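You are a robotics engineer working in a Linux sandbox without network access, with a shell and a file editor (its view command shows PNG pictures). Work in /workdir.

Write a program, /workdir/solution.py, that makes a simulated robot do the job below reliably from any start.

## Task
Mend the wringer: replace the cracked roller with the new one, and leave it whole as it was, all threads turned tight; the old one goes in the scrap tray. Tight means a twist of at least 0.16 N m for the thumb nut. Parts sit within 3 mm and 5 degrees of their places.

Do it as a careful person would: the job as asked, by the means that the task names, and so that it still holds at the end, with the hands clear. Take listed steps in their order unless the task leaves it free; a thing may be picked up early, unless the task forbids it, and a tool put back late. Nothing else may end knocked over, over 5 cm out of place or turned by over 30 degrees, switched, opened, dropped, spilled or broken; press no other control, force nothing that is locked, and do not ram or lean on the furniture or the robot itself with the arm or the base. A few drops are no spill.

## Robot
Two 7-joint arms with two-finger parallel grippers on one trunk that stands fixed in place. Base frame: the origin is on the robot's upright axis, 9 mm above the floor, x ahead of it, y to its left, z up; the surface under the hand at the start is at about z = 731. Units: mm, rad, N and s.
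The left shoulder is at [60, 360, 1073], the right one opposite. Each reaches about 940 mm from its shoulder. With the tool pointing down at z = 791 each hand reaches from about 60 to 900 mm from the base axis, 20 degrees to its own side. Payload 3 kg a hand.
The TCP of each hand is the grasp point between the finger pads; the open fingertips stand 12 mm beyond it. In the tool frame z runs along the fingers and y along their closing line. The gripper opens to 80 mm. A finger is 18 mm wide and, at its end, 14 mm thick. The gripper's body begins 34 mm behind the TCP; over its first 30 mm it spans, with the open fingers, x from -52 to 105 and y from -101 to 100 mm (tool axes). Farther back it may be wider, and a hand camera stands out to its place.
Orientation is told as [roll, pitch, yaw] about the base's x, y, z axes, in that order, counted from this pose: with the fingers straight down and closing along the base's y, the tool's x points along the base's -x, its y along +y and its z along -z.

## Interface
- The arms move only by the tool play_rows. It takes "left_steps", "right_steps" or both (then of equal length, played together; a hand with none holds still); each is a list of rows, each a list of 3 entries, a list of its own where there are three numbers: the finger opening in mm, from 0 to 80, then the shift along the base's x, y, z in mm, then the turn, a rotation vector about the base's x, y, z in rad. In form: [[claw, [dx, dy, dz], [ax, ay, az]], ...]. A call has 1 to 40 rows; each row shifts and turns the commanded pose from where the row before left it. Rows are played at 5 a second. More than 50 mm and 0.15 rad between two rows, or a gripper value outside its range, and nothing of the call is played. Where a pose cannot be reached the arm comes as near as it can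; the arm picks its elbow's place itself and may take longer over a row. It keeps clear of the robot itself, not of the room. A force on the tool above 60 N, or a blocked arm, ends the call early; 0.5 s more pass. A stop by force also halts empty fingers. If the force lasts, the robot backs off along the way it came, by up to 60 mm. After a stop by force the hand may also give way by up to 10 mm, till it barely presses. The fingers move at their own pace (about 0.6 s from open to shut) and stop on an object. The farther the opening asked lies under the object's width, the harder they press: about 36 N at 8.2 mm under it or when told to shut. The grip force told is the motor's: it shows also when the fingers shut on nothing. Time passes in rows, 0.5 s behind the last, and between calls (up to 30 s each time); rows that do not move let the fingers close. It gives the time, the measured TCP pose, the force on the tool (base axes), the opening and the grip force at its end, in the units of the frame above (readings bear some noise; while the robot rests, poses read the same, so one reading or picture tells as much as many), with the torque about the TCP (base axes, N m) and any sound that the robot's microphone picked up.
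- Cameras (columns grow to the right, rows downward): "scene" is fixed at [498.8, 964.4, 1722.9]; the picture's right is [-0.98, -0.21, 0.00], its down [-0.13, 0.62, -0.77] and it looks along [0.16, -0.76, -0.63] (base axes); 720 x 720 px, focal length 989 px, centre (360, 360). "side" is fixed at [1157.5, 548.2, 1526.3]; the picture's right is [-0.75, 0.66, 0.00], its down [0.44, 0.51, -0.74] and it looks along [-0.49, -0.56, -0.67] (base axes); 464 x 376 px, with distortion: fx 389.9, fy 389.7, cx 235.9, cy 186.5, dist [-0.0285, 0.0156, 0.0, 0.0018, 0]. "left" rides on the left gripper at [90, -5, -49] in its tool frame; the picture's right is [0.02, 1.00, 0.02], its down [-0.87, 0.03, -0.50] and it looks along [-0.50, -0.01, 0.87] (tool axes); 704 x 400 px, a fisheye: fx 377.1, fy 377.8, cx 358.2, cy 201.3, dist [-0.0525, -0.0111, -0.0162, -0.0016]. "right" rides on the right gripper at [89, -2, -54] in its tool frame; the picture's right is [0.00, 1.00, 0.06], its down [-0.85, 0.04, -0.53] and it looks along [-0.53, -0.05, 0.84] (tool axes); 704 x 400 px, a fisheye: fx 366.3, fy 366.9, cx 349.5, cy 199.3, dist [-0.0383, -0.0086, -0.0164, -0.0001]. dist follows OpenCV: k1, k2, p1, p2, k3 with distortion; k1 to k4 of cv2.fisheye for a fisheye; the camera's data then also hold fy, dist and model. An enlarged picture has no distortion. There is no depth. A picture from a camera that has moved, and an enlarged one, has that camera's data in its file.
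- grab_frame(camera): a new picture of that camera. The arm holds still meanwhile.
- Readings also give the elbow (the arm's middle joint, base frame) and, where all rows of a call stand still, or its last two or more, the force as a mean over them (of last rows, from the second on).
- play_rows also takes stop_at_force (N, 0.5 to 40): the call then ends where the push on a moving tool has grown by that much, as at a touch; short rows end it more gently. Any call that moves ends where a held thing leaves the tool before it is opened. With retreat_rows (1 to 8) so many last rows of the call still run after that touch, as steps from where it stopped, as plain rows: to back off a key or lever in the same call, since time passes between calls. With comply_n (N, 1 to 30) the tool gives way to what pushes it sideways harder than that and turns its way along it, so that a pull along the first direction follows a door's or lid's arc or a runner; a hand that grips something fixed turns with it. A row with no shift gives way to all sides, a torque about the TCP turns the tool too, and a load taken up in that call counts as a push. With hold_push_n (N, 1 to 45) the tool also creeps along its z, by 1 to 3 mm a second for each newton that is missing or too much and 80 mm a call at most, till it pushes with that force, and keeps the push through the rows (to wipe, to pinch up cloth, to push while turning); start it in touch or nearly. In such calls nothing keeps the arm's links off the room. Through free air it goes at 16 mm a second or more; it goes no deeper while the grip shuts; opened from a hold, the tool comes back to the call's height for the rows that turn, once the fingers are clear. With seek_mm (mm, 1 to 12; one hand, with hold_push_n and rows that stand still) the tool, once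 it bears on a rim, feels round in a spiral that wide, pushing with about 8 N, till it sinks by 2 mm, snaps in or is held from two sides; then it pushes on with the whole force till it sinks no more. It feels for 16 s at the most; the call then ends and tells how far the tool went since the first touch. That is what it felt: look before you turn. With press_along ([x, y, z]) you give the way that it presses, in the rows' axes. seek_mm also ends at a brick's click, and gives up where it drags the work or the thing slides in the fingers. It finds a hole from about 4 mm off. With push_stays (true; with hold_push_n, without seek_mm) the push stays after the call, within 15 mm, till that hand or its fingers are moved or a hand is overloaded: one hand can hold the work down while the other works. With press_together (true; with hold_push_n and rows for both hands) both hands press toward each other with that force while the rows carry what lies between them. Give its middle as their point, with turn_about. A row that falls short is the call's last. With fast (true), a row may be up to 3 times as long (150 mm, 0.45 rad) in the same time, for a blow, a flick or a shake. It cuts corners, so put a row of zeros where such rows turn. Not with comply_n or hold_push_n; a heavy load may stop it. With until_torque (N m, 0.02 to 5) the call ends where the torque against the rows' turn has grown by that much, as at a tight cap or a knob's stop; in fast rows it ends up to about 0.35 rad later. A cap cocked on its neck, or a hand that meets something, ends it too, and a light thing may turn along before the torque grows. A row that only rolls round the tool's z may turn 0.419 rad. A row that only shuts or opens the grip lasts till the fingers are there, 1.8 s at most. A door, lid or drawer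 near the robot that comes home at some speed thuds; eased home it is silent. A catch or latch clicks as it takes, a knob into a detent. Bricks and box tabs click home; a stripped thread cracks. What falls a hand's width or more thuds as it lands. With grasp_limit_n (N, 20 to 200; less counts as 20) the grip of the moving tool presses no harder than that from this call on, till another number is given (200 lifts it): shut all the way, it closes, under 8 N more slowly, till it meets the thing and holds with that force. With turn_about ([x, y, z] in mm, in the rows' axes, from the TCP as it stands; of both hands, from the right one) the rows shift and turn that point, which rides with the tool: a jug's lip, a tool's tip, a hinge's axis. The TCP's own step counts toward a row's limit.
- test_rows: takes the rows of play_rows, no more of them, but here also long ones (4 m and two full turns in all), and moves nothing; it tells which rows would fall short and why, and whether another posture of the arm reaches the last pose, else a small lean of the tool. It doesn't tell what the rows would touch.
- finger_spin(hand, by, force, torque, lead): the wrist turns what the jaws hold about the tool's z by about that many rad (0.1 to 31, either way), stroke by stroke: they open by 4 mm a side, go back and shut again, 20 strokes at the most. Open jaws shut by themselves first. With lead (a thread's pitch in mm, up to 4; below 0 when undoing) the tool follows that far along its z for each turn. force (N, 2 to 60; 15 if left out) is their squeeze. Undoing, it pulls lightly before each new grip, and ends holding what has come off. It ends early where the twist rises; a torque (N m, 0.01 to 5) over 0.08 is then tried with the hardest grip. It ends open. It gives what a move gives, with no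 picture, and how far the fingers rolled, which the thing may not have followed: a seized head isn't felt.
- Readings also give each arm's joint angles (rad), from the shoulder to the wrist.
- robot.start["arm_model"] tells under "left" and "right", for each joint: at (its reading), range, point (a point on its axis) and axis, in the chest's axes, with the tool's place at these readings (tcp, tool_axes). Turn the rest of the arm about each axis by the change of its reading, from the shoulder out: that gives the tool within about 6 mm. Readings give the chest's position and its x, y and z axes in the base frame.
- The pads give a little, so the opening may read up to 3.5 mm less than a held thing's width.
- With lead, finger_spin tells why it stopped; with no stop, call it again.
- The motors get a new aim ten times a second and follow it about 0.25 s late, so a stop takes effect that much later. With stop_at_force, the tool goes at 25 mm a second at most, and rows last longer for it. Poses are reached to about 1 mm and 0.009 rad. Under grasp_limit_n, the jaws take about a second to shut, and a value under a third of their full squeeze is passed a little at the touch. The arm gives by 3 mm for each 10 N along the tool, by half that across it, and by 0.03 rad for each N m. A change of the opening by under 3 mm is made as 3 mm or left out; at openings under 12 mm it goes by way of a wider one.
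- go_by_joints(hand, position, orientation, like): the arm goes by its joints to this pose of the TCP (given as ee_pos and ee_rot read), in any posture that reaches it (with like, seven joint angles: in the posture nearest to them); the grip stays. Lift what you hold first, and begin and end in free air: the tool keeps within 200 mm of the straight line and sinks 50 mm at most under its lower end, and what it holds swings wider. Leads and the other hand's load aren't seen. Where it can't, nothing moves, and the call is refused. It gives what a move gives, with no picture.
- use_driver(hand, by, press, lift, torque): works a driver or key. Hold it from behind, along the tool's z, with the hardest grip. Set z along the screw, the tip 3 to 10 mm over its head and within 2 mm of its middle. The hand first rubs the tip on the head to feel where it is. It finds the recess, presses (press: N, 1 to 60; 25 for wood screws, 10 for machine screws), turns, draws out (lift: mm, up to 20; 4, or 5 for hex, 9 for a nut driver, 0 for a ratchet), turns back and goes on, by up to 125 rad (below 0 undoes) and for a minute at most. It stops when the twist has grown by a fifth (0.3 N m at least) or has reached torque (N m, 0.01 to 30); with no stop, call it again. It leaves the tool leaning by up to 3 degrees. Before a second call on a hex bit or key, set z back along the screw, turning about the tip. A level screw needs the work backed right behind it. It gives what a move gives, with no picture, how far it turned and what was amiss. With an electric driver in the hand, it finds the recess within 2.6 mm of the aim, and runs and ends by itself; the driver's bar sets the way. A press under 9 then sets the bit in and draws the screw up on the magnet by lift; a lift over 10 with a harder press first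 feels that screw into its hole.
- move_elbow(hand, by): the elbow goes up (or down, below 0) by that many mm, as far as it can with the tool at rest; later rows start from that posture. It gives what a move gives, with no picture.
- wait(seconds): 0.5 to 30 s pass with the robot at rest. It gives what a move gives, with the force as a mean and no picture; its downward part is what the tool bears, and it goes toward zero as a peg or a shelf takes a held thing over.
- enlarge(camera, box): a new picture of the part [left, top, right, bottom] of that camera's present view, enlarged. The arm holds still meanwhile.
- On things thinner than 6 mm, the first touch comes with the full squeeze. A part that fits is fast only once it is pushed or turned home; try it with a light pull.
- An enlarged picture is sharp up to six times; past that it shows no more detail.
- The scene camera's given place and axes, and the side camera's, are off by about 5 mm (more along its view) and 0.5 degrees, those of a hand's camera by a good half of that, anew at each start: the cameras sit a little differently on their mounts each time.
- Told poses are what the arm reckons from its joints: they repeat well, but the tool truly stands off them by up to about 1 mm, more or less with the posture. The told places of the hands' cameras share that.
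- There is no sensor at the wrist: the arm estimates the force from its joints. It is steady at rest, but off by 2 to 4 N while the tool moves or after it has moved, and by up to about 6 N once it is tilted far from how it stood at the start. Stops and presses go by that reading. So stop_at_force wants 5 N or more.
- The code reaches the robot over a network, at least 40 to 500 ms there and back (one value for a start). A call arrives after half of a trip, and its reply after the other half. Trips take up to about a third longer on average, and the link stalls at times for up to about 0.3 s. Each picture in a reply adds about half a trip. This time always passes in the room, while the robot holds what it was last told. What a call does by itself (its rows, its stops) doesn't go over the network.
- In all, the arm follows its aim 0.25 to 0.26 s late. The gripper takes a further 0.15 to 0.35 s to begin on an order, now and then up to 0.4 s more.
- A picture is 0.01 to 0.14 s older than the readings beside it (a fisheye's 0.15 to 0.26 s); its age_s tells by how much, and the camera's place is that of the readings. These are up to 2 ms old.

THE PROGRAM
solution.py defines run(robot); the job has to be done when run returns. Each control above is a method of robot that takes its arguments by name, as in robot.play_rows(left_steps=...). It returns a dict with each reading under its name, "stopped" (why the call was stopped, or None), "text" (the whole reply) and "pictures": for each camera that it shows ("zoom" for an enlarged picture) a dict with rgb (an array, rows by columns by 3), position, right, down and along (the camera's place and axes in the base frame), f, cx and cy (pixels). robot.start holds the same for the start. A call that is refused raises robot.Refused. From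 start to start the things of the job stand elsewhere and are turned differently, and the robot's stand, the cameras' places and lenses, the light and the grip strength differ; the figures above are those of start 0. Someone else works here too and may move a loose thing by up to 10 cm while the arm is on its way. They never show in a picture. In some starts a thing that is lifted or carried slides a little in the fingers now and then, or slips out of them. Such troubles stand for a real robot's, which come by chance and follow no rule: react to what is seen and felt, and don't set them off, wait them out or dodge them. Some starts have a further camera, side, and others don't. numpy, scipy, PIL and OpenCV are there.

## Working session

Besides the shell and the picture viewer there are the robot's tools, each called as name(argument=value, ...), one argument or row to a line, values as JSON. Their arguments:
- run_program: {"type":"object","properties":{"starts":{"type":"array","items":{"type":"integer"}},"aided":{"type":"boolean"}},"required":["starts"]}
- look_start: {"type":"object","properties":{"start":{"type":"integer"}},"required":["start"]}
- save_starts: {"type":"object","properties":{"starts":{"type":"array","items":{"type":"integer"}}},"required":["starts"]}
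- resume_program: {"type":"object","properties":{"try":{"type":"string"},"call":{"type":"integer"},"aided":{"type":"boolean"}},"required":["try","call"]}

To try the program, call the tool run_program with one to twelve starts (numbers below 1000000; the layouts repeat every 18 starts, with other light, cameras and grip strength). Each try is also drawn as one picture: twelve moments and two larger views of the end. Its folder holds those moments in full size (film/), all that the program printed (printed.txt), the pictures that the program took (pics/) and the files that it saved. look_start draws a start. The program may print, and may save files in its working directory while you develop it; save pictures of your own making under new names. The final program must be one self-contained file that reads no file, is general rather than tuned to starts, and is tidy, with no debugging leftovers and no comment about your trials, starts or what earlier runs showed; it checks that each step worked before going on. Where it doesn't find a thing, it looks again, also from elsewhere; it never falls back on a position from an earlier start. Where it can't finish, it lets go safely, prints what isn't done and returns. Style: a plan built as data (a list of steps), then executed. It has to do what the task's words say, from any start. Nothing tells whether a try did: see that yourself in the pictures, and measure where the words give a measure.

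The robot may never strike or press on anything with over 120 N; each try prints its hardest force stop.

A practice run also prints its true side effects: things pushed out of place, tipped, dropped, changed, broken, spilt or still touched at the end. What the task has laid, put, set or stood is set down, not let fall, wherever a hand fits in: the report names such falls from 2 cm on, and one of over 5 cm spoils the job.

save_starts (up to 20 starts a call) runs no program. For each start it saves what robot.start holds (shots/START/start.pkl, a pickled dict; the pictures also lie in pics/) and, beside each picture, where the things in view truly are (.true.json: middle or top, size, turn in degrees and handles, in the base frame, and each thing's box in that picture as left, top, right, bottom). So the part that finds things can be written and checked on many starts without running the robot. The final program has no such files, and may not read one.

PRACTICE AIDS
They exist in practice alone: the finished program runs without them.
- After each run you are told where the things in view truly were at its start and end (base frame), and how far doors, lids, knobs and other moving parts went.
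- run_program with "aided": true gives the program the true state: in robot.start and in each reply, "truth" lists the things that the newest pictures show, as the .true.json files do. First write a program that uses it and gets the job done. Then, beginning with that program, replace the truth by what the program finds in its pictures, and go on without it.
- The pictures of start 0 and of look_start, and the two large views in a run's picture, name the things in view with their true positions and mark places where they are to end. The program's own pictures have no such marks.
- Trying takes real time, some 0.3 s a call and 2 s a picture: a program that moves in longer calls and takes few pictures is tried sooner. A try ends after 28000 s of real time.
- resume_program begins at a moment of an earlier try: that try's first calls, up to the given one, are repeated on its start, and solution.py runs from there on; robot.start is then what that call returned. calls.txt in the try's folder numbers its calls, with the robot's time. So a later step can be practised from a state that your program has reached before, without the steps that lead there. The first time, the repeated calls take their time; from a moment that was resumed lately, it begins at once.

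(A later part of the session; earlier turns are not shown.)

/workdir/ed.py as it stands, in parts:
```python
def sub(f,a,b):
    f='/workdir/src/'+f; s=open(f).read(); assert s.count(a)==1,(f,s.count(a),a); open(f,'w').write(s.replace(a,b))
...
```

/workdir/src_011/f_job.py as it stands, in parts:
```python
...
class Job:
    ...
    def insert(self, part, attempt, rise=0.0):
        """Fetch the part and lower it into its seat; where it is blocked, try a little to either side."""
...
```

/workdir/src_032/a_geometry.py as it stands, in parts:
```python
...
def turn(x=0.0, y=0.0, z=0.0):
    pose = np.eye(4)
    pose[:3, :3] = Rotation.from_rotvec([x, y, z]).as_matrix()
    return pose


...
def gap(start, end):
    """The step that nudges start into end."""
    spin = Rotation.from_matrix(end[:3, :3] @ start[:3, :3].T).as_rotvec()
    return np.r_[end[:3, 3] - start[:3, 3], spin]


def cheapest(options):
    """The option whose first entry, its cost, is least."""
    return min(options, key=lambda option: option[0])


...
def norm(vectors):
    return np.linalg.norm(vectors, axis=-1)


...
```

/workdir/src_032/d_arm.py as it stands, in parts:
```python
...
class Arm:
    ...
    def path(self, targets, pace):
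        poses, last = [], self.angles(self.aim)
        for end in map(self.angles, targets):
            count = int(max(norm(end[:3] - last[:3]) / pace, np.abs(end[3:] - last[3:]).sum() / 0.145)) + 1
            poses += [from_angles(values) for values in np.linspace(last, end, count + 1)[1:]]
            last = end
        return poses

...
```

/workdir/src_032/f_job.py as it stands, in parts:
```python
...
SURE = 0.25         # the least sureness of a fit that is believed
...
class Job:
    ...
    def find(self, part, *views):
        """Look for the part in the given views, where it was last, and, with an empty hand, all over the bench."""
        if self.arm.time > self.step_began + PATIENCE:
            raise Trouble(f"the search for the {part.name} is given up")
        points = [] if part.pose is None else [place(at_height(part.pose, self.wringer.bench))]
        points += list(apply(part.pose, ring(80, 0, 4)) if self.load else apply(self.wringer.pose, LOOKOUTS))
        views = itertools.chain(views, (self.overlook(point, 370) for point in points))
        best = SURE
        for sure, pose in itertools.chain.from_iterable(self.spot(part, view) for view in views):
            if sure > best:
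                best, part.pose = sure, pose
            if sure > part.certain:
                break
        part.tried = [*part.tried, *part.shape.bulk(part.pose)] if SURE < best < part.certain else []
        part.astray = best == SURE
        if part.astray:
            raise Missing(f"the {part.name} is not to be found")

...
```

run_program(
  starts=[137,138,139,140,141,142,143,144,145,146,147,148],
)

```text
start 137: the program ran to its end; ended at 1070 s after 514 calls; force stops 0; side effects: none; picture: runs/032_start137/film.png
truly, at the start (base frame, mm): new roller middle [709.0, 208.0, 755.0], turned -107.0 degrees; bearing block middle [775.0, 2.0, 870.0], turned -94.0 degrees; bearing block middle [760.0, -222.0, 870.0], turned -94.0 degrees; pressure bar middle [768.0, -110.0, 899.0], turned -94.0 degrees; thumb nut middle [777.0, 32.0, 913.0], turned -94.0 degrees; thumb nut middle [758.0, -252.0, 913.0], turned -94.0 degrees; cracked roller middle [768.0, -110.0, 842.0], turned -94.0 degrees; scrap tray top [615.0, -373.0, 737.0], turned -105.0 degrees; scrap tray middle [615.0, -373.0, 747.0], turned -105.0 degrees
truly, at the end (base frame, mm): new roller middle [768.0, -110.0, 841.0], turned -94.0 degrees; bearing block middle [775.0, 2.0, 869.0], turned -93.0 degrees; bearing block middle [761.0, -223.0, 869.0], turned -94.0 degrees; pressure bar middle [768.0, -111.0, 899.0], turned -94.0 degrees; thumb nut middle [777.0, 32.0, 913.0], turned -56.0 degrees; thumb nut middle [758.0, -252.0, 913.0], turned -85.0 degrees; cracked roller middle [614.0, -375.0, 756.0], turned -105.0 degrees; scrap tray top [615.0, -373.0, 737.0], turned -105.0 degrees; scrap tray middle [615.0, -373.0, 747.0], turned -105.0 degrees
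truly, parts that move: wringer crank turns from 0 (shut) to 360 (open) degrees: -0 at the start, -0 to -0 on the way, -0 at the end
remove right block: it slipped out of the fingers
remove right block: it slipped out of the fingers
The wringer is mended.

start 138: the program ran to its end; ended at 953 s after 411 calls; force stops 0; side effects: none; picture: runs/032_start138/film.png
truly, at the start (base frame, mm): new roller middle [734.0, 388.0, 761.0], turned -109.0 degrees; bearing block middle [777.0, 130.0, 876.0], turned -84.0 degrees; bearing block middle [802.0, -96.0, 876.0], turned -84.0 degrees; pressure bar middle [789.0, 17.0, 906.0], turned -84.0 degrees; thumb nut middle [773.0, 160.0, 920.0], turned -84.0 degrees; thumb nut middle [805.0, -126.0, 920.0], turned -84.0 degrees; cracked roller middle [789.0, 17.0, 848.0], turned -84.0 degrees; scrap tray top [677.0, -268.0, 742.0], turned -91.0 degrees
truly, at the end (base frame, mm): new roller middle [790.0, 17.0, 848.0], turned -84.0 degrees; bearing block middle [776.0, 130.0, 876.0], turned -84.0 degrees; bearing block middle [802.0, -97.0, 876.0], turned -84.0 degrees; pressure bar middle [790.0, 16.0, 906.0], turned -84.0 degrees; thumb nut middle [773.0, 160.0, 920.0], turned -52.0 degrees; thumb nut middle [805.0, -126.0, 920.0], turned 4.0 degrees; cracked roller middle [678.0, -269.0, 761.0], turned -92.0 degrees; scrap tray top [677.0, -268.0, 742.0], turned -91.0 degrees
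truly, parts that move: wringer crank turns from 0 (shut) to 360 (open) degrees: -0 at the start, -0 to -0 on the way, -0 at the end
The wringer is mended.

start 139: the program ran to its end; ended at 983 s after 430 calls; force stops 0; side effects: none; picture: runs/032_start139/film.png
truly, at the start (base frame, mm): new roller middle [304.0, 559.0, 768.0], turned -54.0 degrees; bearing block middle [563.0, 557.0, 878.0], turned -49.0 degrees; bearing block middle [708.0, 389.0, 878.0], turned -49.0 degrees; pressure bar middle [635.0, 473.0, 907.0], turned -49.0 degrees; thumb nut middle [544.0, 580.0, 921.0], turned -49.0 degrees; thumb nut middle [727.0, 366.0, 921.0], turned -49.0 degrees; cracked roller middle [635.0, 473.0, 850.0], turned -49.0 degrees; scrap tray top [707.0, 176.0, 747.0], turned -49.0 degrees; roller cradle middle [304.0, 559.0, 750.0], turned -54.0 degrees
truly, at the end (base frame, mm): new roller middle [635.0, 472.0, 850.0], turned -49.0 degrees; bearing block middle [563.0, 557.0, 878.0], turned -49.0 degrees; bearing block middle [708.0, 389.0, 878.0], turned -49.0 degrees; pressure bar middle [635.0, 473.0, 907.0], turned -49.0 degrees; thumb nut middle [544.0, 580.0, 921.0], turned -122.0 degrees; thumb nut middle [727.0, 366.0, 921.0], turned -172.0 degrees; cracked roller middle [705.0, 178.0, 766.0], turned -48.0 degrees; scrap tray top [708.0, 175.0, 747.0], turned -49.0 degrees; roller cradle middle [304.0, 559.0, 750.0], turned -54.0 degrees; wringer crank middle [646.0, 460.0, 817.0], turned to -0.0 degrees (shut 0.0, open 360.0)
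truly, parts that move: wringer crank turns from 0 (shut) to 360 (open) degrees: -0 at the start, -0 to -0 on the way, -0 at the end
run down right nut: it slipped out of the fingers
The wringer is mended.

start 140: the program ran to its end; ended at 1009 s after 500 calls; force stops 0; side effects: none; picture: runs/032_start140/film.png
truly, at the start (base frame, mm): new roller middle [684.0, 335.0, 772.0], turned -99.0 degrees; bearing block middle [783.0, 100.0, 889.0], turned -88.0 degrees; bearing block middle [793.0, -136.0, 889.0], turned -88.0 degrees; pressure bar middle [788.0, -18.0, 920.0], turned -88.0 degrees; thumb nut middle [782.0, 132.0, 934.0], turned -88.0 degrees; thumb nut middle [794.0, -167.0, 934.0], turned -88.0 degrees; cracked roller middle [788.0, -18.0, 860.0], turned -88.0 degrees; scrap tray top [655.0, -295.0, 750.0], turned -85.0 degrees; scrap tray middle [655.0, -295.0, 761.0], turned -85.0 degrees; wringer crank middle [789.0, -36.0, 824.0], turned to -0.0 degrees (shut 0.0, open 360.0)
truly, at the end (base frame, mm): new roller middle [789.0, -17.0, 860.0], turned -87.0 degrees; bearing block middle [783.0, 101.0, 889.0], turned -87.0 degrees; bearing block middle [792.0, -136.0, 889.0], turned -87.0 degrees; pressure bar middle [788.0, -17.0, 920.0], turned -87.0 degrees; thumb nut middle [782.0, 132.0, 934.0], turned -43.0 degrees; thumb nut middle [794.0, -167.0, 934.0], turned -70.0 degrees; cracked roller middle [656.0, -296.0, 770.0], turned -86.0 degrees; scrap tray top [656.0, -295.0, 750.0], turned -85.0 degrees
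truly, parts that move: wringer crank turns from 0 (shut) to 360 (open) degrees: -0 at the start, -0 to -0 on the way, -0 at the end
run down left nut: it slipped out of the fingers
The wringer is mended.

start 141: the program ran to its end; ended at 1144 s after 493 calls; force stops 0; side effects: none; picture: runs/032_start141/film.png
truly, at the start (base frame, mm): new roller middle [680.0, 98.0, 774.0], turned -90.0 degrees; bearing block middle [779.0, -16.0, 888.0], turned -94.0 degrees; bearing block middle [761.0, -244.0, 888.0], turned -94.0 degrees; pressure bar middle [770.0, -130.0, 918.0], turned -94.0 degrees; thumb nut middle [781.0, 14.0, 932.0], turned -94.0 degrees; thumb nut middle [759.0, -274.0, 932.0], turned -94.0 degrees; cracked roller middle [770.0, -130.0, 859.0], turned -94.0 degrees; scrap tray top [615.0, -396.0, 753.0], turned -86.0 degrees; roller cradle middle [680.0, 98.0, 756.0], turned -90.0 degrees; scrap tray middle [615.0, -396.0, 764.0], turned -86.0 degrees
truly, at the end (base frame, mm): new roller middle [769.0, -131.0, 859.0], turned -94.0 degrees; bearing block middle [779.0, -17.0, 888.0], turned -94.0 degrees; bearing block middle [762.0, -244.0, 888.0], turned -94.0 degrees; pressure bar middle [770.0, -130.0, 917.0], turned -94.0 degrees; thumb nut middle [781.0, 14.0, 932.0], turned -139.0 degrees; thumb nut middle [759.0, -274.0, 932.0], turned 152.0 degrees; cracked roller middle [621.0, -396.0, 772.0], turned -85.0 degrees; scrap tray top [615.0, -396.0, 753.0], turned -86.0 degrees; scrap tray middle [615.0, -396.0, 764.0], turned -86.0 degrees
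truly, parts that move: wringer crank turns from 0 (shut) to 360 (open) degrees: -0 at the start, -0 to -0 on the way, -0 at the end
The wringer is mended.

start 142: the program ran to its end; ended at 1506 s after 533 calls; force stops 0; side effects: none; picture: runs/032_start142/film.png
truly, at the start (base frame, mm): new roller middle [733.0, 378.0, 762.0], turned -116.0 degrees; bearing block middle [775.0, 125.0, 879.0], turned -84.0 degrees; bearing block middle [797.0, -97.0, 879.0], turned -84.0 degrees; pressure bar middle [786.0, 14.0, 909.0], turned -84.0 degrees; thumb nut middle [773.0, 154.0, 922.0], turned -84.0 degrees; thumb nut middle [800.0, -127.0, 922.0], turned -84.0 degrees; cracked roller middle [786.0, 14.0, 852.0], turned -84.0 degrees; scrap tray top [671.0, -270.0, 748.0], turned -94.0 degrees; scrap tray middle [671.0, -270.0, 758.0], turned -94.0 degrees
truly, at the end (base frame, mm): new roller middle [786.0, 14.0, 851.0], turned -84.0 degrees; bearing block middle [776.0, 125.0, 879.0], turned -84.0 degrees; bearing block middle [798.0, -98.0, 879.0], turned -84.0 degrees; pressure bar middle [787.0, 14.0, 908.0], turned -84.0 degrees; thumb nut middle [773.0, 154.0, 922.0], turned -142.0 degrees; thumb nut middle [800.0, -127.0, 922.0], turned -127.0 degrees; cracked roller middle [670.0, -271.0, 767.0], turned -94.0 degrees; scrap tray top [672.0, -269.0, 748.0], turned -95.0 degrees
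truly, parts that move: wringer crank turns from 0 (shut) to 360 (open) degrees: -0 at the start, -0 to -0 on the way, -0 at the end
install new roller: the new roller does not go into its seat as it was held
The wringer is mended.

start 143: the program ran to its end; ended at 896 s after 419 calls; force stops 0; side effects: none; picture: runs/032_start143/film.png
truly, at the start (base frame, mm): new roller middle [711.0, 298.0, 761.0], turned -95.0 degrees; bearing block middle [770.0, 141.0, 874.0], turned -85.0 degrees; bearing block middle [790.0, -84.0, 874.0], turned -85.0 degrees; pressure bar middle [780.0, 28.0, 904.0], turned -85.0 degrees; thumb nut middle [767.0, 171.0, 917.0], turned -85.0 degrees; thumb nut middle [793.0, -114.0, 917.0], turned -85.0 degrees; cracked roller middle [780.0, 28.0, 846.0], turned -85.0 degrees; scrap tray top [661.0, -263.0, 741.0], turned -72.0 degrees
truly, at the end (base frame, mm): new roller middle [780.0, 28.0, 846.0], turned -85.0 degrees; bearing block middle [770.0, 142.0, 874.0], turned -85.0 degrees; bearing block middle [790.0, -85.0, 874.0], turned -85.0 degrees; pressure bar middle [780.0, 28.0, 903.0], turned -84.0 degrees; thumb nut middle [767.0, 171.0, 917.0], turned 26.0 degrees; thumb nut middle [793.0, -114.0, 917.0], turned -12.0 degrees; cracked roller middle [662.0, -266.0, 760.0], turned -72.0 degrees; scrap tray top [661.0, -263.0, 741.0], turned -72.0 degrees
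truly, parts that move: wringer crank turns from 0 (shut) to 360 (open) degrees: -0 at the start, -0 to -0 on the way, -0 at the end
The wringer is mended.

start 144: the program ran to its end; ended at 1090 s after 551 calls; force stops 0; side effects: none; picture: runs/032_start144/film.png
truly, at the start (base frame, mm): new roller middle [792.0, 205.0, 749.0], turned -101.0 degrees; bearing block middle [792.0, -29.0, 867.0], turned -96.0 degrees; bearing block middle [769.0, -252.0, 867.0], turned -96.0 degrees; pressure bar middle [780.0, -141.0, 897.0], turned -96.0 degrees; thumb nut middle [795.0, 1.0, 910.0], turned -96.0 degrees; thumb nut middle [765.0, -282.0, 910.0], turned -96.0 degrees; cracked roller middle [780.0, -141.0, 839.0], turned -96.0 degrees; scrap tray top [601.0, -423.0, 735.0], turned -106.0 degrees; scrap tray middle [601.0, -423.0, 745.0], turned -106.0 degrees
truly, at the end (base frame, mm): new roller middle [781.0, -141.0, 839.0], turned -96.0 degrees; bearing block middle [792.0, -29.0, 867.0], turned -96.0 degrees; bearing block middle [769.0, -253.0, 867.0], turned 84.0 degrees; pressure bar middle [780.0, -141.0, 896.0], turned -96.0 degrees; thumb nut middle [795.0, 1.0, 910.0], turned -124.0 degrees; thumb nut middle [765.0, -282.0, 910.0], turned -162.0 degrees; cracked roller middle [586.0, -425.0, 754.0], turned -105.0 degrees; scrap tray top [601.0, -423.0, 735.0], turned -106.0 degrees; scrap tray middle [601.0, -423.0, 745.0], turned -106.0 degrees
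truly, parts that move: wringer crank turns from 0 (shut) to 360 (open) degrees: -0 at the start, -0 to -0 on the way, -0 at the end
install right block: the fingers did not close on the right block
The wringer is mended.

start 145: the program ran to its end; ended at 972 s after 383 calls; force stops 0; side effects: none; picture: runs/032_start145/film.png
truly, at the start (base frame, mm): new roller middle [650.0, 145.0, 764.0], turned -121.0 degrees; bearing block middle [777.0, 72.0, 888.0], turned -90.0 degrees; bearing block middle [775.0, -165.0, 888.0], turned -90.0 degrees; pressure bar middle [776.0, -47.0, 919.0], turned -90.0 degrees; thumb nut middle [778.0, 103.0, 934.0], turned -90.0 degrees; thumb nut middle [775.0, -197.0, 934.0], turned -90.0 degrees; cracked roller middle [776.0, -47.0, 859.0], turned -90.0 degrees; scrap tray top [629.0, -317.0, 749.0], turned -95.0 degrees; wringer crank middle [776.0, -65.0, 822.0], turned to -0.0 degrees (shut 0.0, open 360.0); scrap tray middle [629.0, -317.0, 759.0], turned -95.0 degrees
truly, at the end (base frame, mm): new roller middle [776.0, -46.0, 858.0], turned -90.0 degrees; bearing block middle [778.0, 72.0, 888.0], turned -90.0 degrees; bearing block middle [775.0, -166.0, 888.0], turned -90.0 degrees; pressure bar middle [777.0, -48.0, 919.0], turned -90.0 degrees; thumb nut middle [778.0, 103.0, 934.0], turned -53.0 degrees; thumb nut middle [775.0, -197.0, 934.0], turned -103.0 degrees; cracked roller middle [631.0, -318.0, 768.0], turned -95.0 degrees; scrap tray top [630.0, -317.0, 749.0], turned -95.0 degrees; scrap tray middle [630.0, -317.0, 759.0], turned -95.0 degrees
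truly, parts that move: wringer crank turns from 0 (shut) to 360 (open) degrees: -0 at the start, -0 to -0 on the way, -0 at the end
The wringer is mended.

start 146: the program ran to its end; ended at 1000 s after 492 calls; force stops 0; side effects: none; picture: runs/032_start146/film.png
truly, at the start (base frame, mm): new roller middle [664.0, 267.0, 748.0], turned -59.0 degrees; bearing block middle [787.0, 26.0, 865.0], turned -91.0 degrees; bearing block middle [783.0, -197.0, 865.0], turned -91.0 degrees; pressure bar middle [785.0, -85.0, 894.0], turned -91.0 degrees; thumb nut middle [788.0, 56.0, 908.0], turned -91.0 degrees; thumb nut middle [782.0, -226.0, 908.0], turned -91.0 degrees; cracked roller middle [785.0, -85.0, 837.0], turned -91.0 degrees; scrap tray top [636.0, -361.0, 734.0], turned -99.0 degrees
truly, at the end (base frame, mm): new roller middle [786.0, -85.0, 837.0], turned -91.0 degrees; bearing block middle [788.0, 27.0, 865.0], turned 89.0 degrees; bearing block middle [783.0, -197.0, 865.0], turned -91.0 degrees; pressure bar middle [785.0, -86.0, 894.0], turned -91.0 degrees; thumb nut middle [788.0, 56.0, 908.0], turned -64.0 degrees; thumb nut middle [782.0, -226.0, 908.0], turned -102.0 degrees; cracked roller middle [641.0, -363.0, 752.0], turned -99.0 degrees; scrap tray top [636.0, -361.0, 734.0], turned -99.0 degrees; scrap tray middle [636.0, -361.0, 744.0], turned -99.0 degrees
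truly, parts that move: wringer crank turns from 0 (shut) to 360 (open) degrees: -0 at the start, -0 to -0 on the way, -0 at the end
The wringer is mended.

start 147: the program ran to its end; ended at 954 s after 472 calls; force stops 0; side effects: none; picture: runs/032_start147/film.png
truly, at the start (base frame, mm): new roller middle [707.0, 174.0, 752.0], turned -89.0 degrees; bearing block middle [780.0, 44.0, 870.0], turned -90.0 degrees; bearing block middle [780.0, -181.0, 870.0], turned -90.0 degrees; pressure bar middle [780.0, -68.0, 900.0], turned -90.0 degrees; thumb nut middle [780.0, 74.0, 914.0], turned -90.0 degrees; thumb nut middle [780.0, -211.0, 914.0], turned -90.0 degrees; cracked roller middle [780.0, -68.0, 842.0], turned -90.0 degrees; scrap tray top [626.0, -374.0, 738.0], turned -80.0 degrees; roller cradle middle [636.0, 149.0, 740.0], turned -101.0 degrees
truly, at the end (base frame, mm): new roller middle [779.0, -67.0, 842.0], turned -90.0 degrees; bearing block middle [781.0, 45.0, 870.0], turned 90.0 degrees; bearing block middle [780.0, -182.0, 870.0], turned -90.0 degrees; pressure bar middle [780.0, -69.0, 900.0], turned -90.0 degrees; thumb nut middle [780.0, 74.0, 914.0], turned -81.0 degrees; thumb nut middle [780.0, -211.0, 914.0], turned -127.0 degrees; cracked roller middle [633.0, -380.0, 757.0], turned -80.0 degrees; scrap tray top [626.0, -374.0, 738.0], turned -80.0 degrees; scrap tray middle [626.0, -374.0, 748.0], turned -80.0 degrees
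truly, parts that move: wringer crank turns from 0 (shut) to 360 (open) degrees: -0 at the start, -0 to -0 on the way, -0 at the end
install left block: it slipped out of the fingers
The wringer is mended.

start 148: the program ran to its end; ended at 849 s after 406 calls; force stops 0; side effects: none; picture: runs/032_start148/film.png
truly, at the start (base frame, mm): new roller middle [694.0, 132.0, 768.0], turned -86.0 degrees; bearing block middle [775.0, 50.0, 891.0], turned -91.0 degrees; bearing block middle [773.0, -186.0, 891.0], turned -91.0 degrees; pressure bar middle [774.0, -68.0, 922.0], turned -91.0 degrees; thumb nut middle [776.0, 81.0, 936.0], turned -91.0 degrees; thumb nut middle [773.0, -217.0, 936.0], turned -91.0 degrees; cracked roller middle [774.0, -68.0, 862.0], turned -91.0 degrees; scrap tray top [627.0, -331.0, 752.0], turned -85.0 degrees; scrap tray middle [627.0, -331.0, 763.0], turned -85.0 degrees; roller cradle middle [618.0, 119.0, 755.0], turned -77.0 degrees
truly, at the end (base frame, mm): new roller middle [775.0, -69.0, 861.0], turned -91.0 degrees; bearing block middle [775.0, 50.0, 891.0], turned -90.0 degrees; bearing block middle [774.0, -187.0, 891.0], turned -91.0 degrees; pressure bar middle [774.0, -69.0, 922.0], turned -91.0 degrees; thumb nut middle [776.0, 81.0, 936.0], turned -63.0 degrees; thumb nut middle [773.0, -217.0, 936.0], turned -121.0 degrees; cracked roller middle [630.0, -334.0, 772.0], turned -85.0 degrees; scrap tray top [627.0, -331.0, 752.0], turned -85.0 degrees; scrap tray middle [627.0, -331.0, 763.0], turned -85.0 degrees
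truly, parts that move: wringer crank turns from 0 (shut) to 360 (open) degrees: -0 at the start, -0 to -0 on the way, -0 at the end
The wringer is mended.
```

```bash
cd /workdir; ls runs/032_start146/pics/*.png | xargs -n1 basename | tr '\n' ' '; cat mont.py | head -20
```

```text
000_left.png 000_right.png 000_scene.png 000_side.png 001_zoom.png 006_zoom.png 009_zoom.png 017_zoom.png 022_zoom.png 030_zoom.png 041_zoom.png 045_zoom.png 050_zoom.png 055_zoom.png 060_zoom.png 071_right.png 072_zoom.png 077_left.png 078_zoom.png 139_zoom.png 144_zoom.png 179_zoom.png 184_zoom.png 193_zoom.png 198_zoom.png 210_zoom.png 215_zoom.png 228_zoom.png 233_zoom.png 244_zoom.png 248_right.png 251_zoom.png 259_right.png 265_zoom.png 270_zoom.png 274_zoom.png 280_zoom.png 285_zoom.png 288_left.png 289_zoom.png 293_zoom.png 298_zoom.png 305_zoom.png 313_left.png 314_zoom.png 319_zoom.png 325_zoom.png 329_zoom.png 339_zoom.png 343_zoom.png 347_zoom.png 352_zoom.png 365_zoom.png 370_zoom.png 375_zoom.png 380_zoom.png 385_zoom.png 389_zoom.png 393_zoom.png 399_zoom.png 404_zoom.png 408_zoom.png 412_zoom.png 418_zoom.png 449_zoom.png 454_zoom.png 458_zoom.png 463_zoom.png 525_zoom.png 544_zoom.png import sys,cv2,numpy as np
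def mont(ims,cols,w=None,out='v/t.jpg',labels=None):
    ims=[cv2.imread(i) if isinstance(i,str) else i for i in ims]
    if w: ims=[cv2.resize(i,(w,int(i.shape[0]*w/i.shape[1])),interpolation=cv2.INTER_AREA if w<i.shape[1] else cv2.INTER_CUBIC) for i in ims]
    H=max(i.shape[0] for i in ims);W=max(i.shape[1] for i in ims)
    rows=(len(ims)+cols-1)//cols
    M=np.zeros((rows*H,cols*W,3),np.uint8)
    for k,i in enumerate(ims):
        if i.ndim==2:i=np.dstack([i]*3)
        M[k//cols*H:k//cols*H+i.shape[0],k%cols*W:k%cols*W+i.shape[1]]=i
        if labels: cv2.putText(M,str(labels[k]),(k%cols*W+3,k//cols*H+14),0,0.5,(0,255,255),1)
    cv2.imwrite('/workdir/'+out,M,[cv2.IMWRITE_JPEG_QUALITY,92])
if __name__=='__main__':
    mont(sys.argv[4:],int(sys.argv[2]),int(sys.argv[3]),sys.argv[1],[f.split('/')[-1] for f in sys.argv[4:]])
```

```bash
cd /workdir && P=runs/032_start146/pics; python mont.py v/a.jpg 4 380 $P/{228,233,285}_zoom.png $P/288_left.png $P/{289,293,298,305,314,319,325,329}_zoom.png
```

```text
(no output)
```

View /workdir/v/a.jpg

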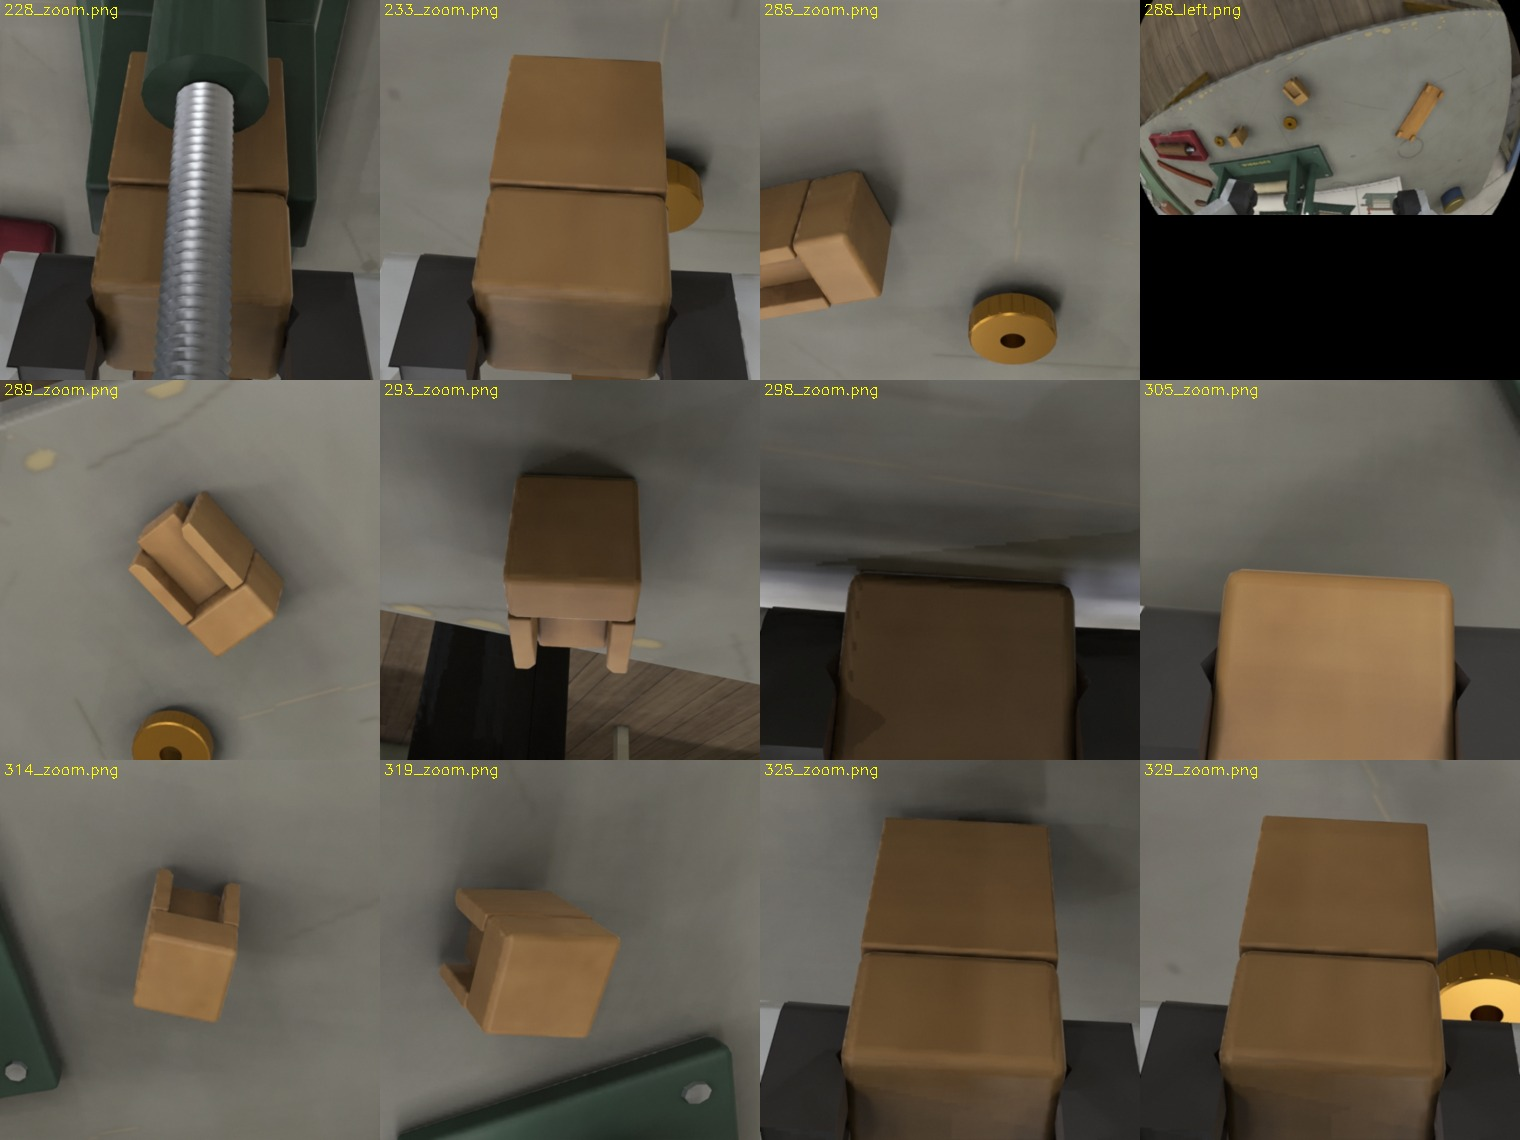

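```bash
cd /workdir && cat > /tmp/e8.py <<'EOF'
import sys; sys.path.insert(0,'/workdir')
from ed import *
sub('f_job.py','''        best = SURE
''','''        best, last = SURE, part.pose
''')
sub('f_job.py','''                best, part.pose = sure, pose
''','''                best, part.pose = sure, pose if last is None else same_way_round(pose, last)
''')
sub('a_geometry.py','''def cheapest(options):''','''def same_way_round(pose, last):
    """For a thing that looks the same end for end: the pose or its half turn, whichever is nearer the last one."""
    return min((pose, pose @ turn(z=np.pi)), key=lambda option: norm(gap(last, option)[3:]))


def cheapest(options):''')
EOF
python /tmp/e8.py && python build.py dev; awk '{d=$2-p; p=$2; if(d>25) printf "%s:%s(%d) ", $1,$4,d}' runs/032_start142/calls.txt; echo; ls runs/032_start142/pics/*.png | xargs -n1 basename | sed -n '30,70p' | tr '\n' ' '
```

```text
1785 lines
62:play_rows(25) 68:play_rows(27) 75:play_rows(25) 81:play_rows(25) 87:play_rows(27) 
102_right.png 103_zoom.png 104_zoom.png 106_zoom.png 111_right.png 112_zoom.png 113_zoom.png 115_zoom.png 120_left.png 162_zoom.png 166_zoom.png 211_zoom.png 216_zoom.png 226_zoom.png 230_zoom.png 241_zoom.png 245_zoom.png 258_zoom.png 262_zoom.png 273_zoom.png 279_right.png 282_zoom.png 289_right.png 294_zoom.png 298_zoom.png 302_zoom.png 309_zoom.png 316_zoom.png 322_zoom.png 327_zoom.png 333_zoom.png 339_zoom.png 348_left.png 349_zoom.png 353_zoom.png 357_zoom.png 361_zoom.png 368_zoom.png 373_zoom.png 377_zoom.png 382_zoom.png 
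```

run_program(
  starts=[142,144,146,147,129,137],
)

```text
start 142: the program ran to its end; ended at 1516 s after 530 calls; force stops 0; side effects: none; picture: runs/033_start142/film.png
truly, at the start (base frame, mm): new roller middle [733.0, 378.0, 762.0], turned -116.0 degrees; bearing block middle [775.0, 125.0, 879.0], turned -84.0 degrees; bearing block middle [797.0, -97.0, 879.0], turned -84.0 degrees; pressure bar middle [786.0, 14.0, 909.0], turned -84.0 degrees; thumb nut middle [773.0, 154.0, 922.0], turned -84.0 degrees; thumb nut middle [800.0, -127.0, 922.0], turned -84.0 degrees; cracked roller middle [786.0, 14.0, 852.0], turned -84.0 degrees; scrap tray top [671.0, -270.0, 748.0], turned -94.0 degrees; scrap tray middle [671.0, -270.0, 758.0], turned -94.0 degrees
truly, at the end (base frame, mm): new roller middle [787.0, 14.0, 851.0], turned -84.0 degrees; bearing block middle [776.0, 125.0, 879.0], turned -84.0 degrees; bearing block middle [798.0, -97.0, 879.0], turned -84.0 degrees; pressure bar middle [786.0, 15.0, 908.0], turned -84.0 degrees; thumb nut middle [773.0, 154.0, 922.0], turned -121.0 degrees; thumb nut middle [800.0, -127.0, 922.0], turned -108.0 degrees; cracked roller middle [672.0, -272.0, 767.0], turned -94.0 degrees; scrap tray top [672.0, -270.0, 748.0], turned -95.0 degrees
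truly, parts that move: wringer crank turns from 0 (shut) to 360 (open) degrees: -0 at the start, -0 to -0 on the way, -0 at the end
install new roller: the new roller does not go into its seat as it was held
The wringer is mended.

start 144: the program ran to its end; ended at 964 s after 491 calls; force stops 0; side effects: none; picture: runs/033_start144/film.png
truly, at the start (base frame, mm): new roller middle [792.0, 205.0, 749.0], turned -101.0 degrees; bearing block middle [792.0, -29.0, 867.0], turned -96.0 degrees; bearing block middle [769.0, -252.0, 867.0], turned -96.0 degrees; pressure bar middle [780.0, -141.0, 897.0], turned -96.0 degrees; thumb nut middle [795.0, 1.0, 910.0], turned -96.0 degrees; thumb nut middle [765.0, -282.0, 910.0], turned -96.0 degrees; cracked roller middle [780.0, -141.0, 839.0], turned -96.0 degrees; scrap tray top [601.0, -423.0, 735.0], turned -106.0 degrees; scrap tray middle [601.0, -423.0, 745.0], turned -106.0 degrees
truly, at the end (base frame, mm): new roller middle [781.0, -141.0, 839.0], turned -96.0 degrees; bearing block middle [792.0, -29.0, 867.0], turned -96.0 degrees; bearing block middle [768.0, -253.0, 867.0], turned -96.0 degrees; pressure bar middle [781.0, -141.0, 896.0], turned -96.0 degrees; thumb nut middle [795.0, 1.0, 910.0], turned -123.0 degrees; thumb nut middle [765.0, -282.0, 910.0], turned -163.0 degrees; cracked roller middle [604.0, -430.0, 754.0], turned -105.0 degrees; scrap tray top [601.0, -423.0, 735.0], turned -106.0 degrees; scrap tray middle [601.0, -423.0, 745.0], turned -106.0 degrees
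truly, parts that move: wringer crank turns from 0 (shut) to 360 (open) degrees: -0 at the start, -0 to -0 on the way, -0 at the end
The wringer is mended.

start 146: the program ran to its end; ended at 950 s after 470 calls; force stops 0; side effects: none; picture: runs/033_start146/film.png
truly, at the start (base frame, mm): new roller middle [664.0, 267.0, 748.0], turned -59.0 degrees; bearing block middle [787.0, 26.0, 865.0], turned -91.0 degrees; bearing block middle [783.0, -197.0, 865.0], turned -91.0 degrees; pressure bar middle [785.0, -85.0, 894.0], turned -91.0 degrees; thumb nut middle [788.0, 56.0, 908.0], turned -91.0 degrees; thumb nut middle [782.0, -226.0, 908.0], turned -91.0 degrees; cracked roller middle [785.0, -85.0, 837.0], turned -91.0 degrees; scrap tray top [636.0, -361.0, 734.0], turned -99.0 degrees
truly, at the end (base frame, mm): new roller middle [786.0, -85.0, 837.0], turned -91.0 degrees; bearing block middle [787.0, 26.0, 865.0], turned -91.0 degrees; bearing block middle [783.0, -197.0, 865.0], turned -91.0 degrees; pressure bar middle [784.0, -86.0, 894.0], turned -91.0 degrees; thumb nut middle [788.0, 56.0, 908.0], turned -50.0 degrees; thumb nut middle [782.0, -226.0, 908.0], turned -127.0 degrees; cracked roller middle [642.0, -364.0, 752.0], turned -99.0 degrees; scrap tray top [636.0, -361.0, 734.0], turned -99.0 degrees; scrap tray middle [636.0, -361.0, 744.0], turned -99.0 degrees
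truly, parts that move: wringer crank turns from 0 (shut) to 360 (open) degrees: -0 at the start, -0 to -0 on the way, -0 at the end
run down right nut: the right nut does not go into its seat as it was held
The wringer is mended.

start 147: the program ran to its end; ended at 911 s after 467 calls; force stops 0; side effects: none; picture: runs/033_start147/film.png
truly, at the start (base frame, mm): new roller middle [707.0, 174.0, 752.0], turned -89.0 degrees; bearing block middle [780.0, 44.0, 870.0], turned -90.0 degrees; bearing block middle [780.0, -181.0, 870.0], turned -90.0 degrees; pressure bar middle [780.0, -68.0, 900.0], turned -90.0 degrees; thumb nut middle [780.0, 74.0, 914.0], turned -90.0 degrees; thumb nut middle [780.0, -211.0, 914.0], turned -90.0 degrees; cracked roller middle [780.0, -68.0, 842.0], turned -90.0 degrees; scrap tray top [626.0, -374.0, 738.0], turned -80.0 degrees; roller cradle middle [636.0, 149.0, 740.0], turned -101.0 degrees
truly, at the end (base frame, mm): new roller middle [780.0, -69.0, 842.0], turned -90.0 degrees; bearing block middle [781.0, 45.0, 870.0], turned -90.0 degrees; bearing block middle [779.0, -181.0, 870.0], turned -90.0 degrees; pressure bar middle [780.0, -68.0, 900.0], turned -90.0 degrees; thumb nut middle [780.0, 74.0, 914.0], turned -81.0 degrees; thumb nut middle [780.0, -211.0, 914.0], turned -37.0 degrees; cracked roller middle [632.0, -378.0, 757.0], turned -79.0 degrees; scrap tray top [626.0, -374.0, 738.0], turned -80.0 degrees; scrap tray middle [626.0, -374.0, 748.0], turned -80.0 degrees
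truly, parts that move: wringer crank turns from 0 (shut) to 360 (open) degrees: -0 at the start, -0 to -0 on the way, -0 at the end
remove right nut: it slipped out of the fingers
remove right nut: it slipped out of the fingers
The wringer is mended.

start 129: the program ran to its end; ended at 1001 s after 445 calls; force stops 0; side effects: none; picture: runs/033_start129/film.png
truly, at the start (base frame, mm): new roller middle [699.0, 173.0, 752.0], turned -89.0 degrees; bearing block middle [780.0, 44.0, 870.0], turned -90.0 degrees; bearing block middle [780.0, -181.0, 870.0], turned -90.0 degrees; pressure bar middle [780.0, -68.0, 900.0], turned -90.0 degrees; thumb nut middle [780.0, 74.0, 914.0], turned -90.0 degrees; thumb nut middle [780.0, -211.0, 914.0], turned -90.0 degrees; cracked roller middle [780.0, -68.0, 842.0], turned -90.0 degrees; scrap tray top [626.0, -374.0, 738.0], turned -80.0 degrees; roller cradle middle [637.0, 149.0, 740.0], turned -102.0 degrees; scrap tray middle [626.0, -374.0, 748.0], turned -80.0 degrees; wringer crank middle [780.0, -86.0, 808.0], turned to -0.0 degrees (shut 0.0, open 360.0)
truly, at the end (base frame, mm): new roller middle [779.0, -68.0, 842.0], turned -90.0 degrees; bearing block middle [781.0, 44.0, 870.0], turned -90.0 degrees; bearing block middle [780.0, -181.0, 870.0], turned -90.0 degrees; pressure bar middle [780.0, -69.0, 900.0], turned -90.0 degrees; thumb nut middle [780.0, 74.0, 914.0], turned -78.0 degrees; thumb nut middle [780.0, -211.0, 914.0], turned -127.0 degrees; cracked roller middle [628.0, -375.0, 757.0], turned -80.0 degrees; scrap tray top [626.0, -374.0, 738.0], turned -80.0 degrees; scrap tray middle [626.0, -374.0, 748.0], turned -80.0 degrees
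truly, parts that move: wringer crank turns from 0 (shut) to 360 (open) degrees: -0 at the start, -0 to -0 on the way, -0 at the end
install new roller: the new roller does not go into its seat as it was held
The wringer is mended.

start 137: the program ran to its end; ended at 957 s after 466 calls; force stops 0; side effects: none; picture: runs/033_start137/film.png
truly, at the start (base frame, mm): new roller middle [709.0, 208.0, 755.0], turned -107.0 degrees; bearing block middle [775.0, 2.0, 870.0], turned -94.0 degrees; bearing block middle [760.0, -222.0, 870.0], turned -94.0 degrees; pressure bar middle [768.0, -110.0, 899.0], turned -94.0 degrees; thumb nut middle [777.0, 32.0, 913.0], turned -94.0 degrees; thumb nut middle [758.0, -252.0, 913.0], turned -94.0 degrees; cracked roller middle [768.0, -110.0, 842.0], turned -94.0 degrees; scrap tray top [615.0, -373.0, 737.0], turned -105.0 degrees; scrap tray middle [615.0, -373.0, 747.0], turned -105.0 degrees
truly, at the end (base frame, mm): new roller middle [768.0, -109.0, 841.0], turned -94.0 degrees; bearing block middle [774.0, 3.0, 869.0], turned -94.0 degrees; bearing block middle [760.0, -222.0, 869.0], turned -94.0 degrees; pressure bar middle [768.0, -110.0, 899.0], turned -94.0 degrees; thumb nut middle [777.0, 32.0, 913.0], turned -57.0 degrees; thumb nut middle [758.0, -252.0, 913.0], turned -91.0 degrees; cracked roller middle [615.0, -374.0, 756.0], turned -105.0 degrees; scrap tray top [615.0, -373.0, 737.0], turned -105.0 degrees; scrap tray middle [615.0, -373.0, 747.0], turned -105.0 degrees
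truly, parts that move: wringer crank turns from 0 (shut) to 360 (open) degrees: -0 at the start, -0 to -0 on the way, -0 at the end
The wringer is mended.
```

```bash
cd /workdir; grep -l BUG runs/033_*/dev.txt; grep -E 'CHOOSE_GRASP .* block .*False' runs/033_*/dev.txt | cut -c1-140; f=runs/033_start142/dev.txt; grep STEP $f | head -4; sed -n '/STEP survey/,/STEP remove left nut/p' $f | grep -E '^ c|FIT' | awk '/^ c/{print $1,$2,$3,$6,$7,$8} /^FIT/{match($0,/q=[0-9.]+/); q=substr($0,RSTART+2,RLENGTH-2); if(q>0.17) print substr($0,1,125)}' | head -40; sed -n '/STEP install new roller/,/STEP install left/p' $f | grep -E 'CHOOSE|check_grip|SLIDE|PRINT|FREE|SET_' | cut -c1-150
```

```text
STEP find wringer call 0 t None
STEP survey bench call 50 t 99.0
STEP remove left nut call 92 t 509.2
STEP remove right nut call 137 t 624.3
c51 t102.5 r [625.1, -352.9, 1050.4]
FIT 11 fit_lying tray q=0.91 d=[-4.59  2.32  0.  ] [0.   0.   2.12] at [ 672.16 -269.29  743.67]  0.4s
c55 t107.8 r [399.8, -470.4, 1083.2]
c56 t110.9 l [531.7, 327.5, 1022.5]
FIT 12 fit_lying new roller q=0.34 d=[-12.02   1.62   0.  ] [0.   0.   2.01] at [732.83 380.21 762.22]  0.8s
FIT 13 fit_lying new roller q=0.34 d=[ 0.03 -0.06 -0.08] [-0.   -0.12  0.08] at [732.9  380.21 762.14]  1.9s
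FIT 16 fit_lying new roller q=0.18 d=[-4.43  2.7  -0.72] [ 0.91  0.   -5.61] at [721.66 384.43 776.69]  0.7s
c62 t189.1 l [555.1, 58.3, 983.7]
c64 t191.4 l [557.0, 58.4, 983.7]
FIT 66 fit_lying new roller q=0.24 d=[-0.37 -0.38  0.  ] [0.   0.   0.06] at [733.08 379.71 762.14]  0.8s
FIT 68 fit_lying new roller q=0.36 d=[-10.64   1.08   0.  ] [0.   0.   2.21] at [733.96 381.17 762.22]  0.8s
FIT 69 fit_lying new roller q=0.32 d=[-0.06 -0.12 -0.29] [-0.   -0.49  0.12] at [734.05 381.06 761.94]  1.9s
FIT 72 fit_lying new roller q=0.32 d=[9.64 1.67 1.56] [ 0.23 -0.   -1.42] at [729.31 384.22 776.69]  0.8s
FIT 76 fit_lying new roller q=0.25 d=[-0.02  1.75 -0.01] [ 1.71 -0.   -5.17] at [711.47 361.38 790.31]  0.8s
FIT 80 fit_lying new roller q=0.21 d=[-10.87  -1.79  -5.66] [ 3.56  0.   -6.84] at [694.03 332.9  805.63]  0.8s
FIT 86 fit_lying new roller q=0.21 d=[-12.73  -3.2    0.  ] [ 0.    0.   -2.97] at [850.01  17.87 762.22]  0.8s
FIT 91 fit_lying new roller q=0.22 d=[ 0.08 -0.28 -0.23] [ 0.    0.02 -0.03] at [832.22  19.32 776.45]  2.0s
c70 t275.1 l [399.9, 470.0, 1082.9]
c71 t277.8 r [670.8, -346.6, 1007.5]
FIT 143 fit_lying new roller q=0.18 d=[-0.8  -0.2   4.51] [-0.    3.5   0.12] at [ 604.85 -497.66  766.73]  1.7s
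FIT 150 fit_lying new roller q=0.23 d=[-4.28 -0.59 -1.42] [ 0.62 -0.   -1.88] at [ 604.18 -480.79  790.31]  0.8s
FIT 155 fit_lying new roller q=0.20 d=[-0.17 -0.31  6.55] [ 0.08 -3.64 -0.16] at [ 602.1  -450.31  811.52]  1.8s
FIT 158 fit_lying new roller q=0.24 d=[-7.47 -2.45 -5.56] [ 0.59 -0.   -0.79] at [ 604.41 -470.02  821.87]  0.8s
c77 t353.7 r [689.5, -542.4, 1007.5]
c83 t427.9 r [827.5, -263.5, 1007.1]
c89 t504.7 r [400.1, -470.8, 1084.0]
c90 t508.0 l [780.2, 276.9, 982.7]
FIT 290 fit_lying new roller q=0.63 d=[-1.05 -0.08  0.  ] [0.   0.   0.18] at [732.51 379.23 762.14]  0.6s
FIT 291 fit_lying new roller q=0.61 d=[1.02 0.07 1.42] [ 0.05  1.63 -0.04] at [732.89 380.18 763.57]  1.6s
CHOOSE_GRASP new roller left [0.   0.   3.   0.   0.08 0.  ] True
FIT 308 check_grip new roller q=0.62 d=[-0.   -0.36 -0.56] [ 0.    0.   -0.06] at [732.16 379.05 761.54]  0.5s
FIT 309 check_grip new roller q=0.29 d=[ 0.56 -1.47 -0.06] [-0.   -0.17 -0.  ] at [784.49  15.01 903.06]  0.7s
SLIDE_IN new roller [-0.33  0.31 33.97  0.01 -0.01 -0.  ]
FIT 310 check_grip new roller q=0.45 d=[-0.19  0.26 -0.61] [-0.    1.82  0.  ] at [784.81  15.13 884.3 ]  0.7s
FIT 311 check_grip new roller q=0.48 d=[-1.99 -0.39  0.65] [-0.    0.08  0.  ] at [784.65  16.93 900.22]  0.7s
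SLIDE_IN new roller [-0.13 -0.16  5.04 -0.   -0.   -0.01]
FIT 312 check_grip new roller q=0.39 d=[ 0.19  0.35 -1.48] [-0.    0.49  0.  ] at [785.03  16.41 854.54]  0.7s
FIT 313 check_grip new roller q=0.45 d=[ 0.08 -0.09  0.96] [0.   0.04 0.  ] at [784.59  17.53 900.14]  0.7s
SLIDE_IN new roller [ 0.35 -0.08 34.51 -0.01 -0.   -0.  ]
FIT 314 check_grip new roller q=0.45 d=[0.04 0.03 0.47] [-0.   -0.24 -0.  ] at [785.43  12.16 885.89]  0.7s
FREE_PLACE new roller [695.   305.   762.22  -0.    -0.    -1.66]
FIT 315 check_grip new roller q=0.23 d=[ 1.71  1.72 -7.79] [-0.   -0.01 -0.  ] at [695.44 302.43 788.78]  0.7s
SET_DOWN new roller 8.0
FREE_PLACE new roller [615.   295.   762.22   0.     0.    -1.07]
FIT 316 check_grip new roller q=0.28 d=[ 1.79  1.56 -7.59] [0.   0.11 0.  ] at [615.35 293.33 788.99]  0.7s
SET_DOWN new roller 0.1
PRINT install new roller: the new roller does not go into its seat as it was held
CHOOSE_GRASP new roller left [0.   0.   3.   0.   0.08 0.  ] True
FIT 321 check_grip new roller q=0.36 d=[ 0.   -0.02  0.07] [-0.   -0.    0.45] at [614.46 295.54 762.32]  0.7s
FIT 322 check_grip new roller q=0.50 d=[-0.01 -0.63  0.39] [0.   0.81 0.  ] at [784.91  14.16 903.69]  0.6s
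SLIDE_IN new roller [ 0.13 -0.17  0.64 -0.    0.   -0.  ]
FIT 323 check_grip new roller q=0.40 d=[ 0.81 -0.01 -0.03] [0.   1.04 0.  ] at [786.69  13.72 851.94]  0.6s
```

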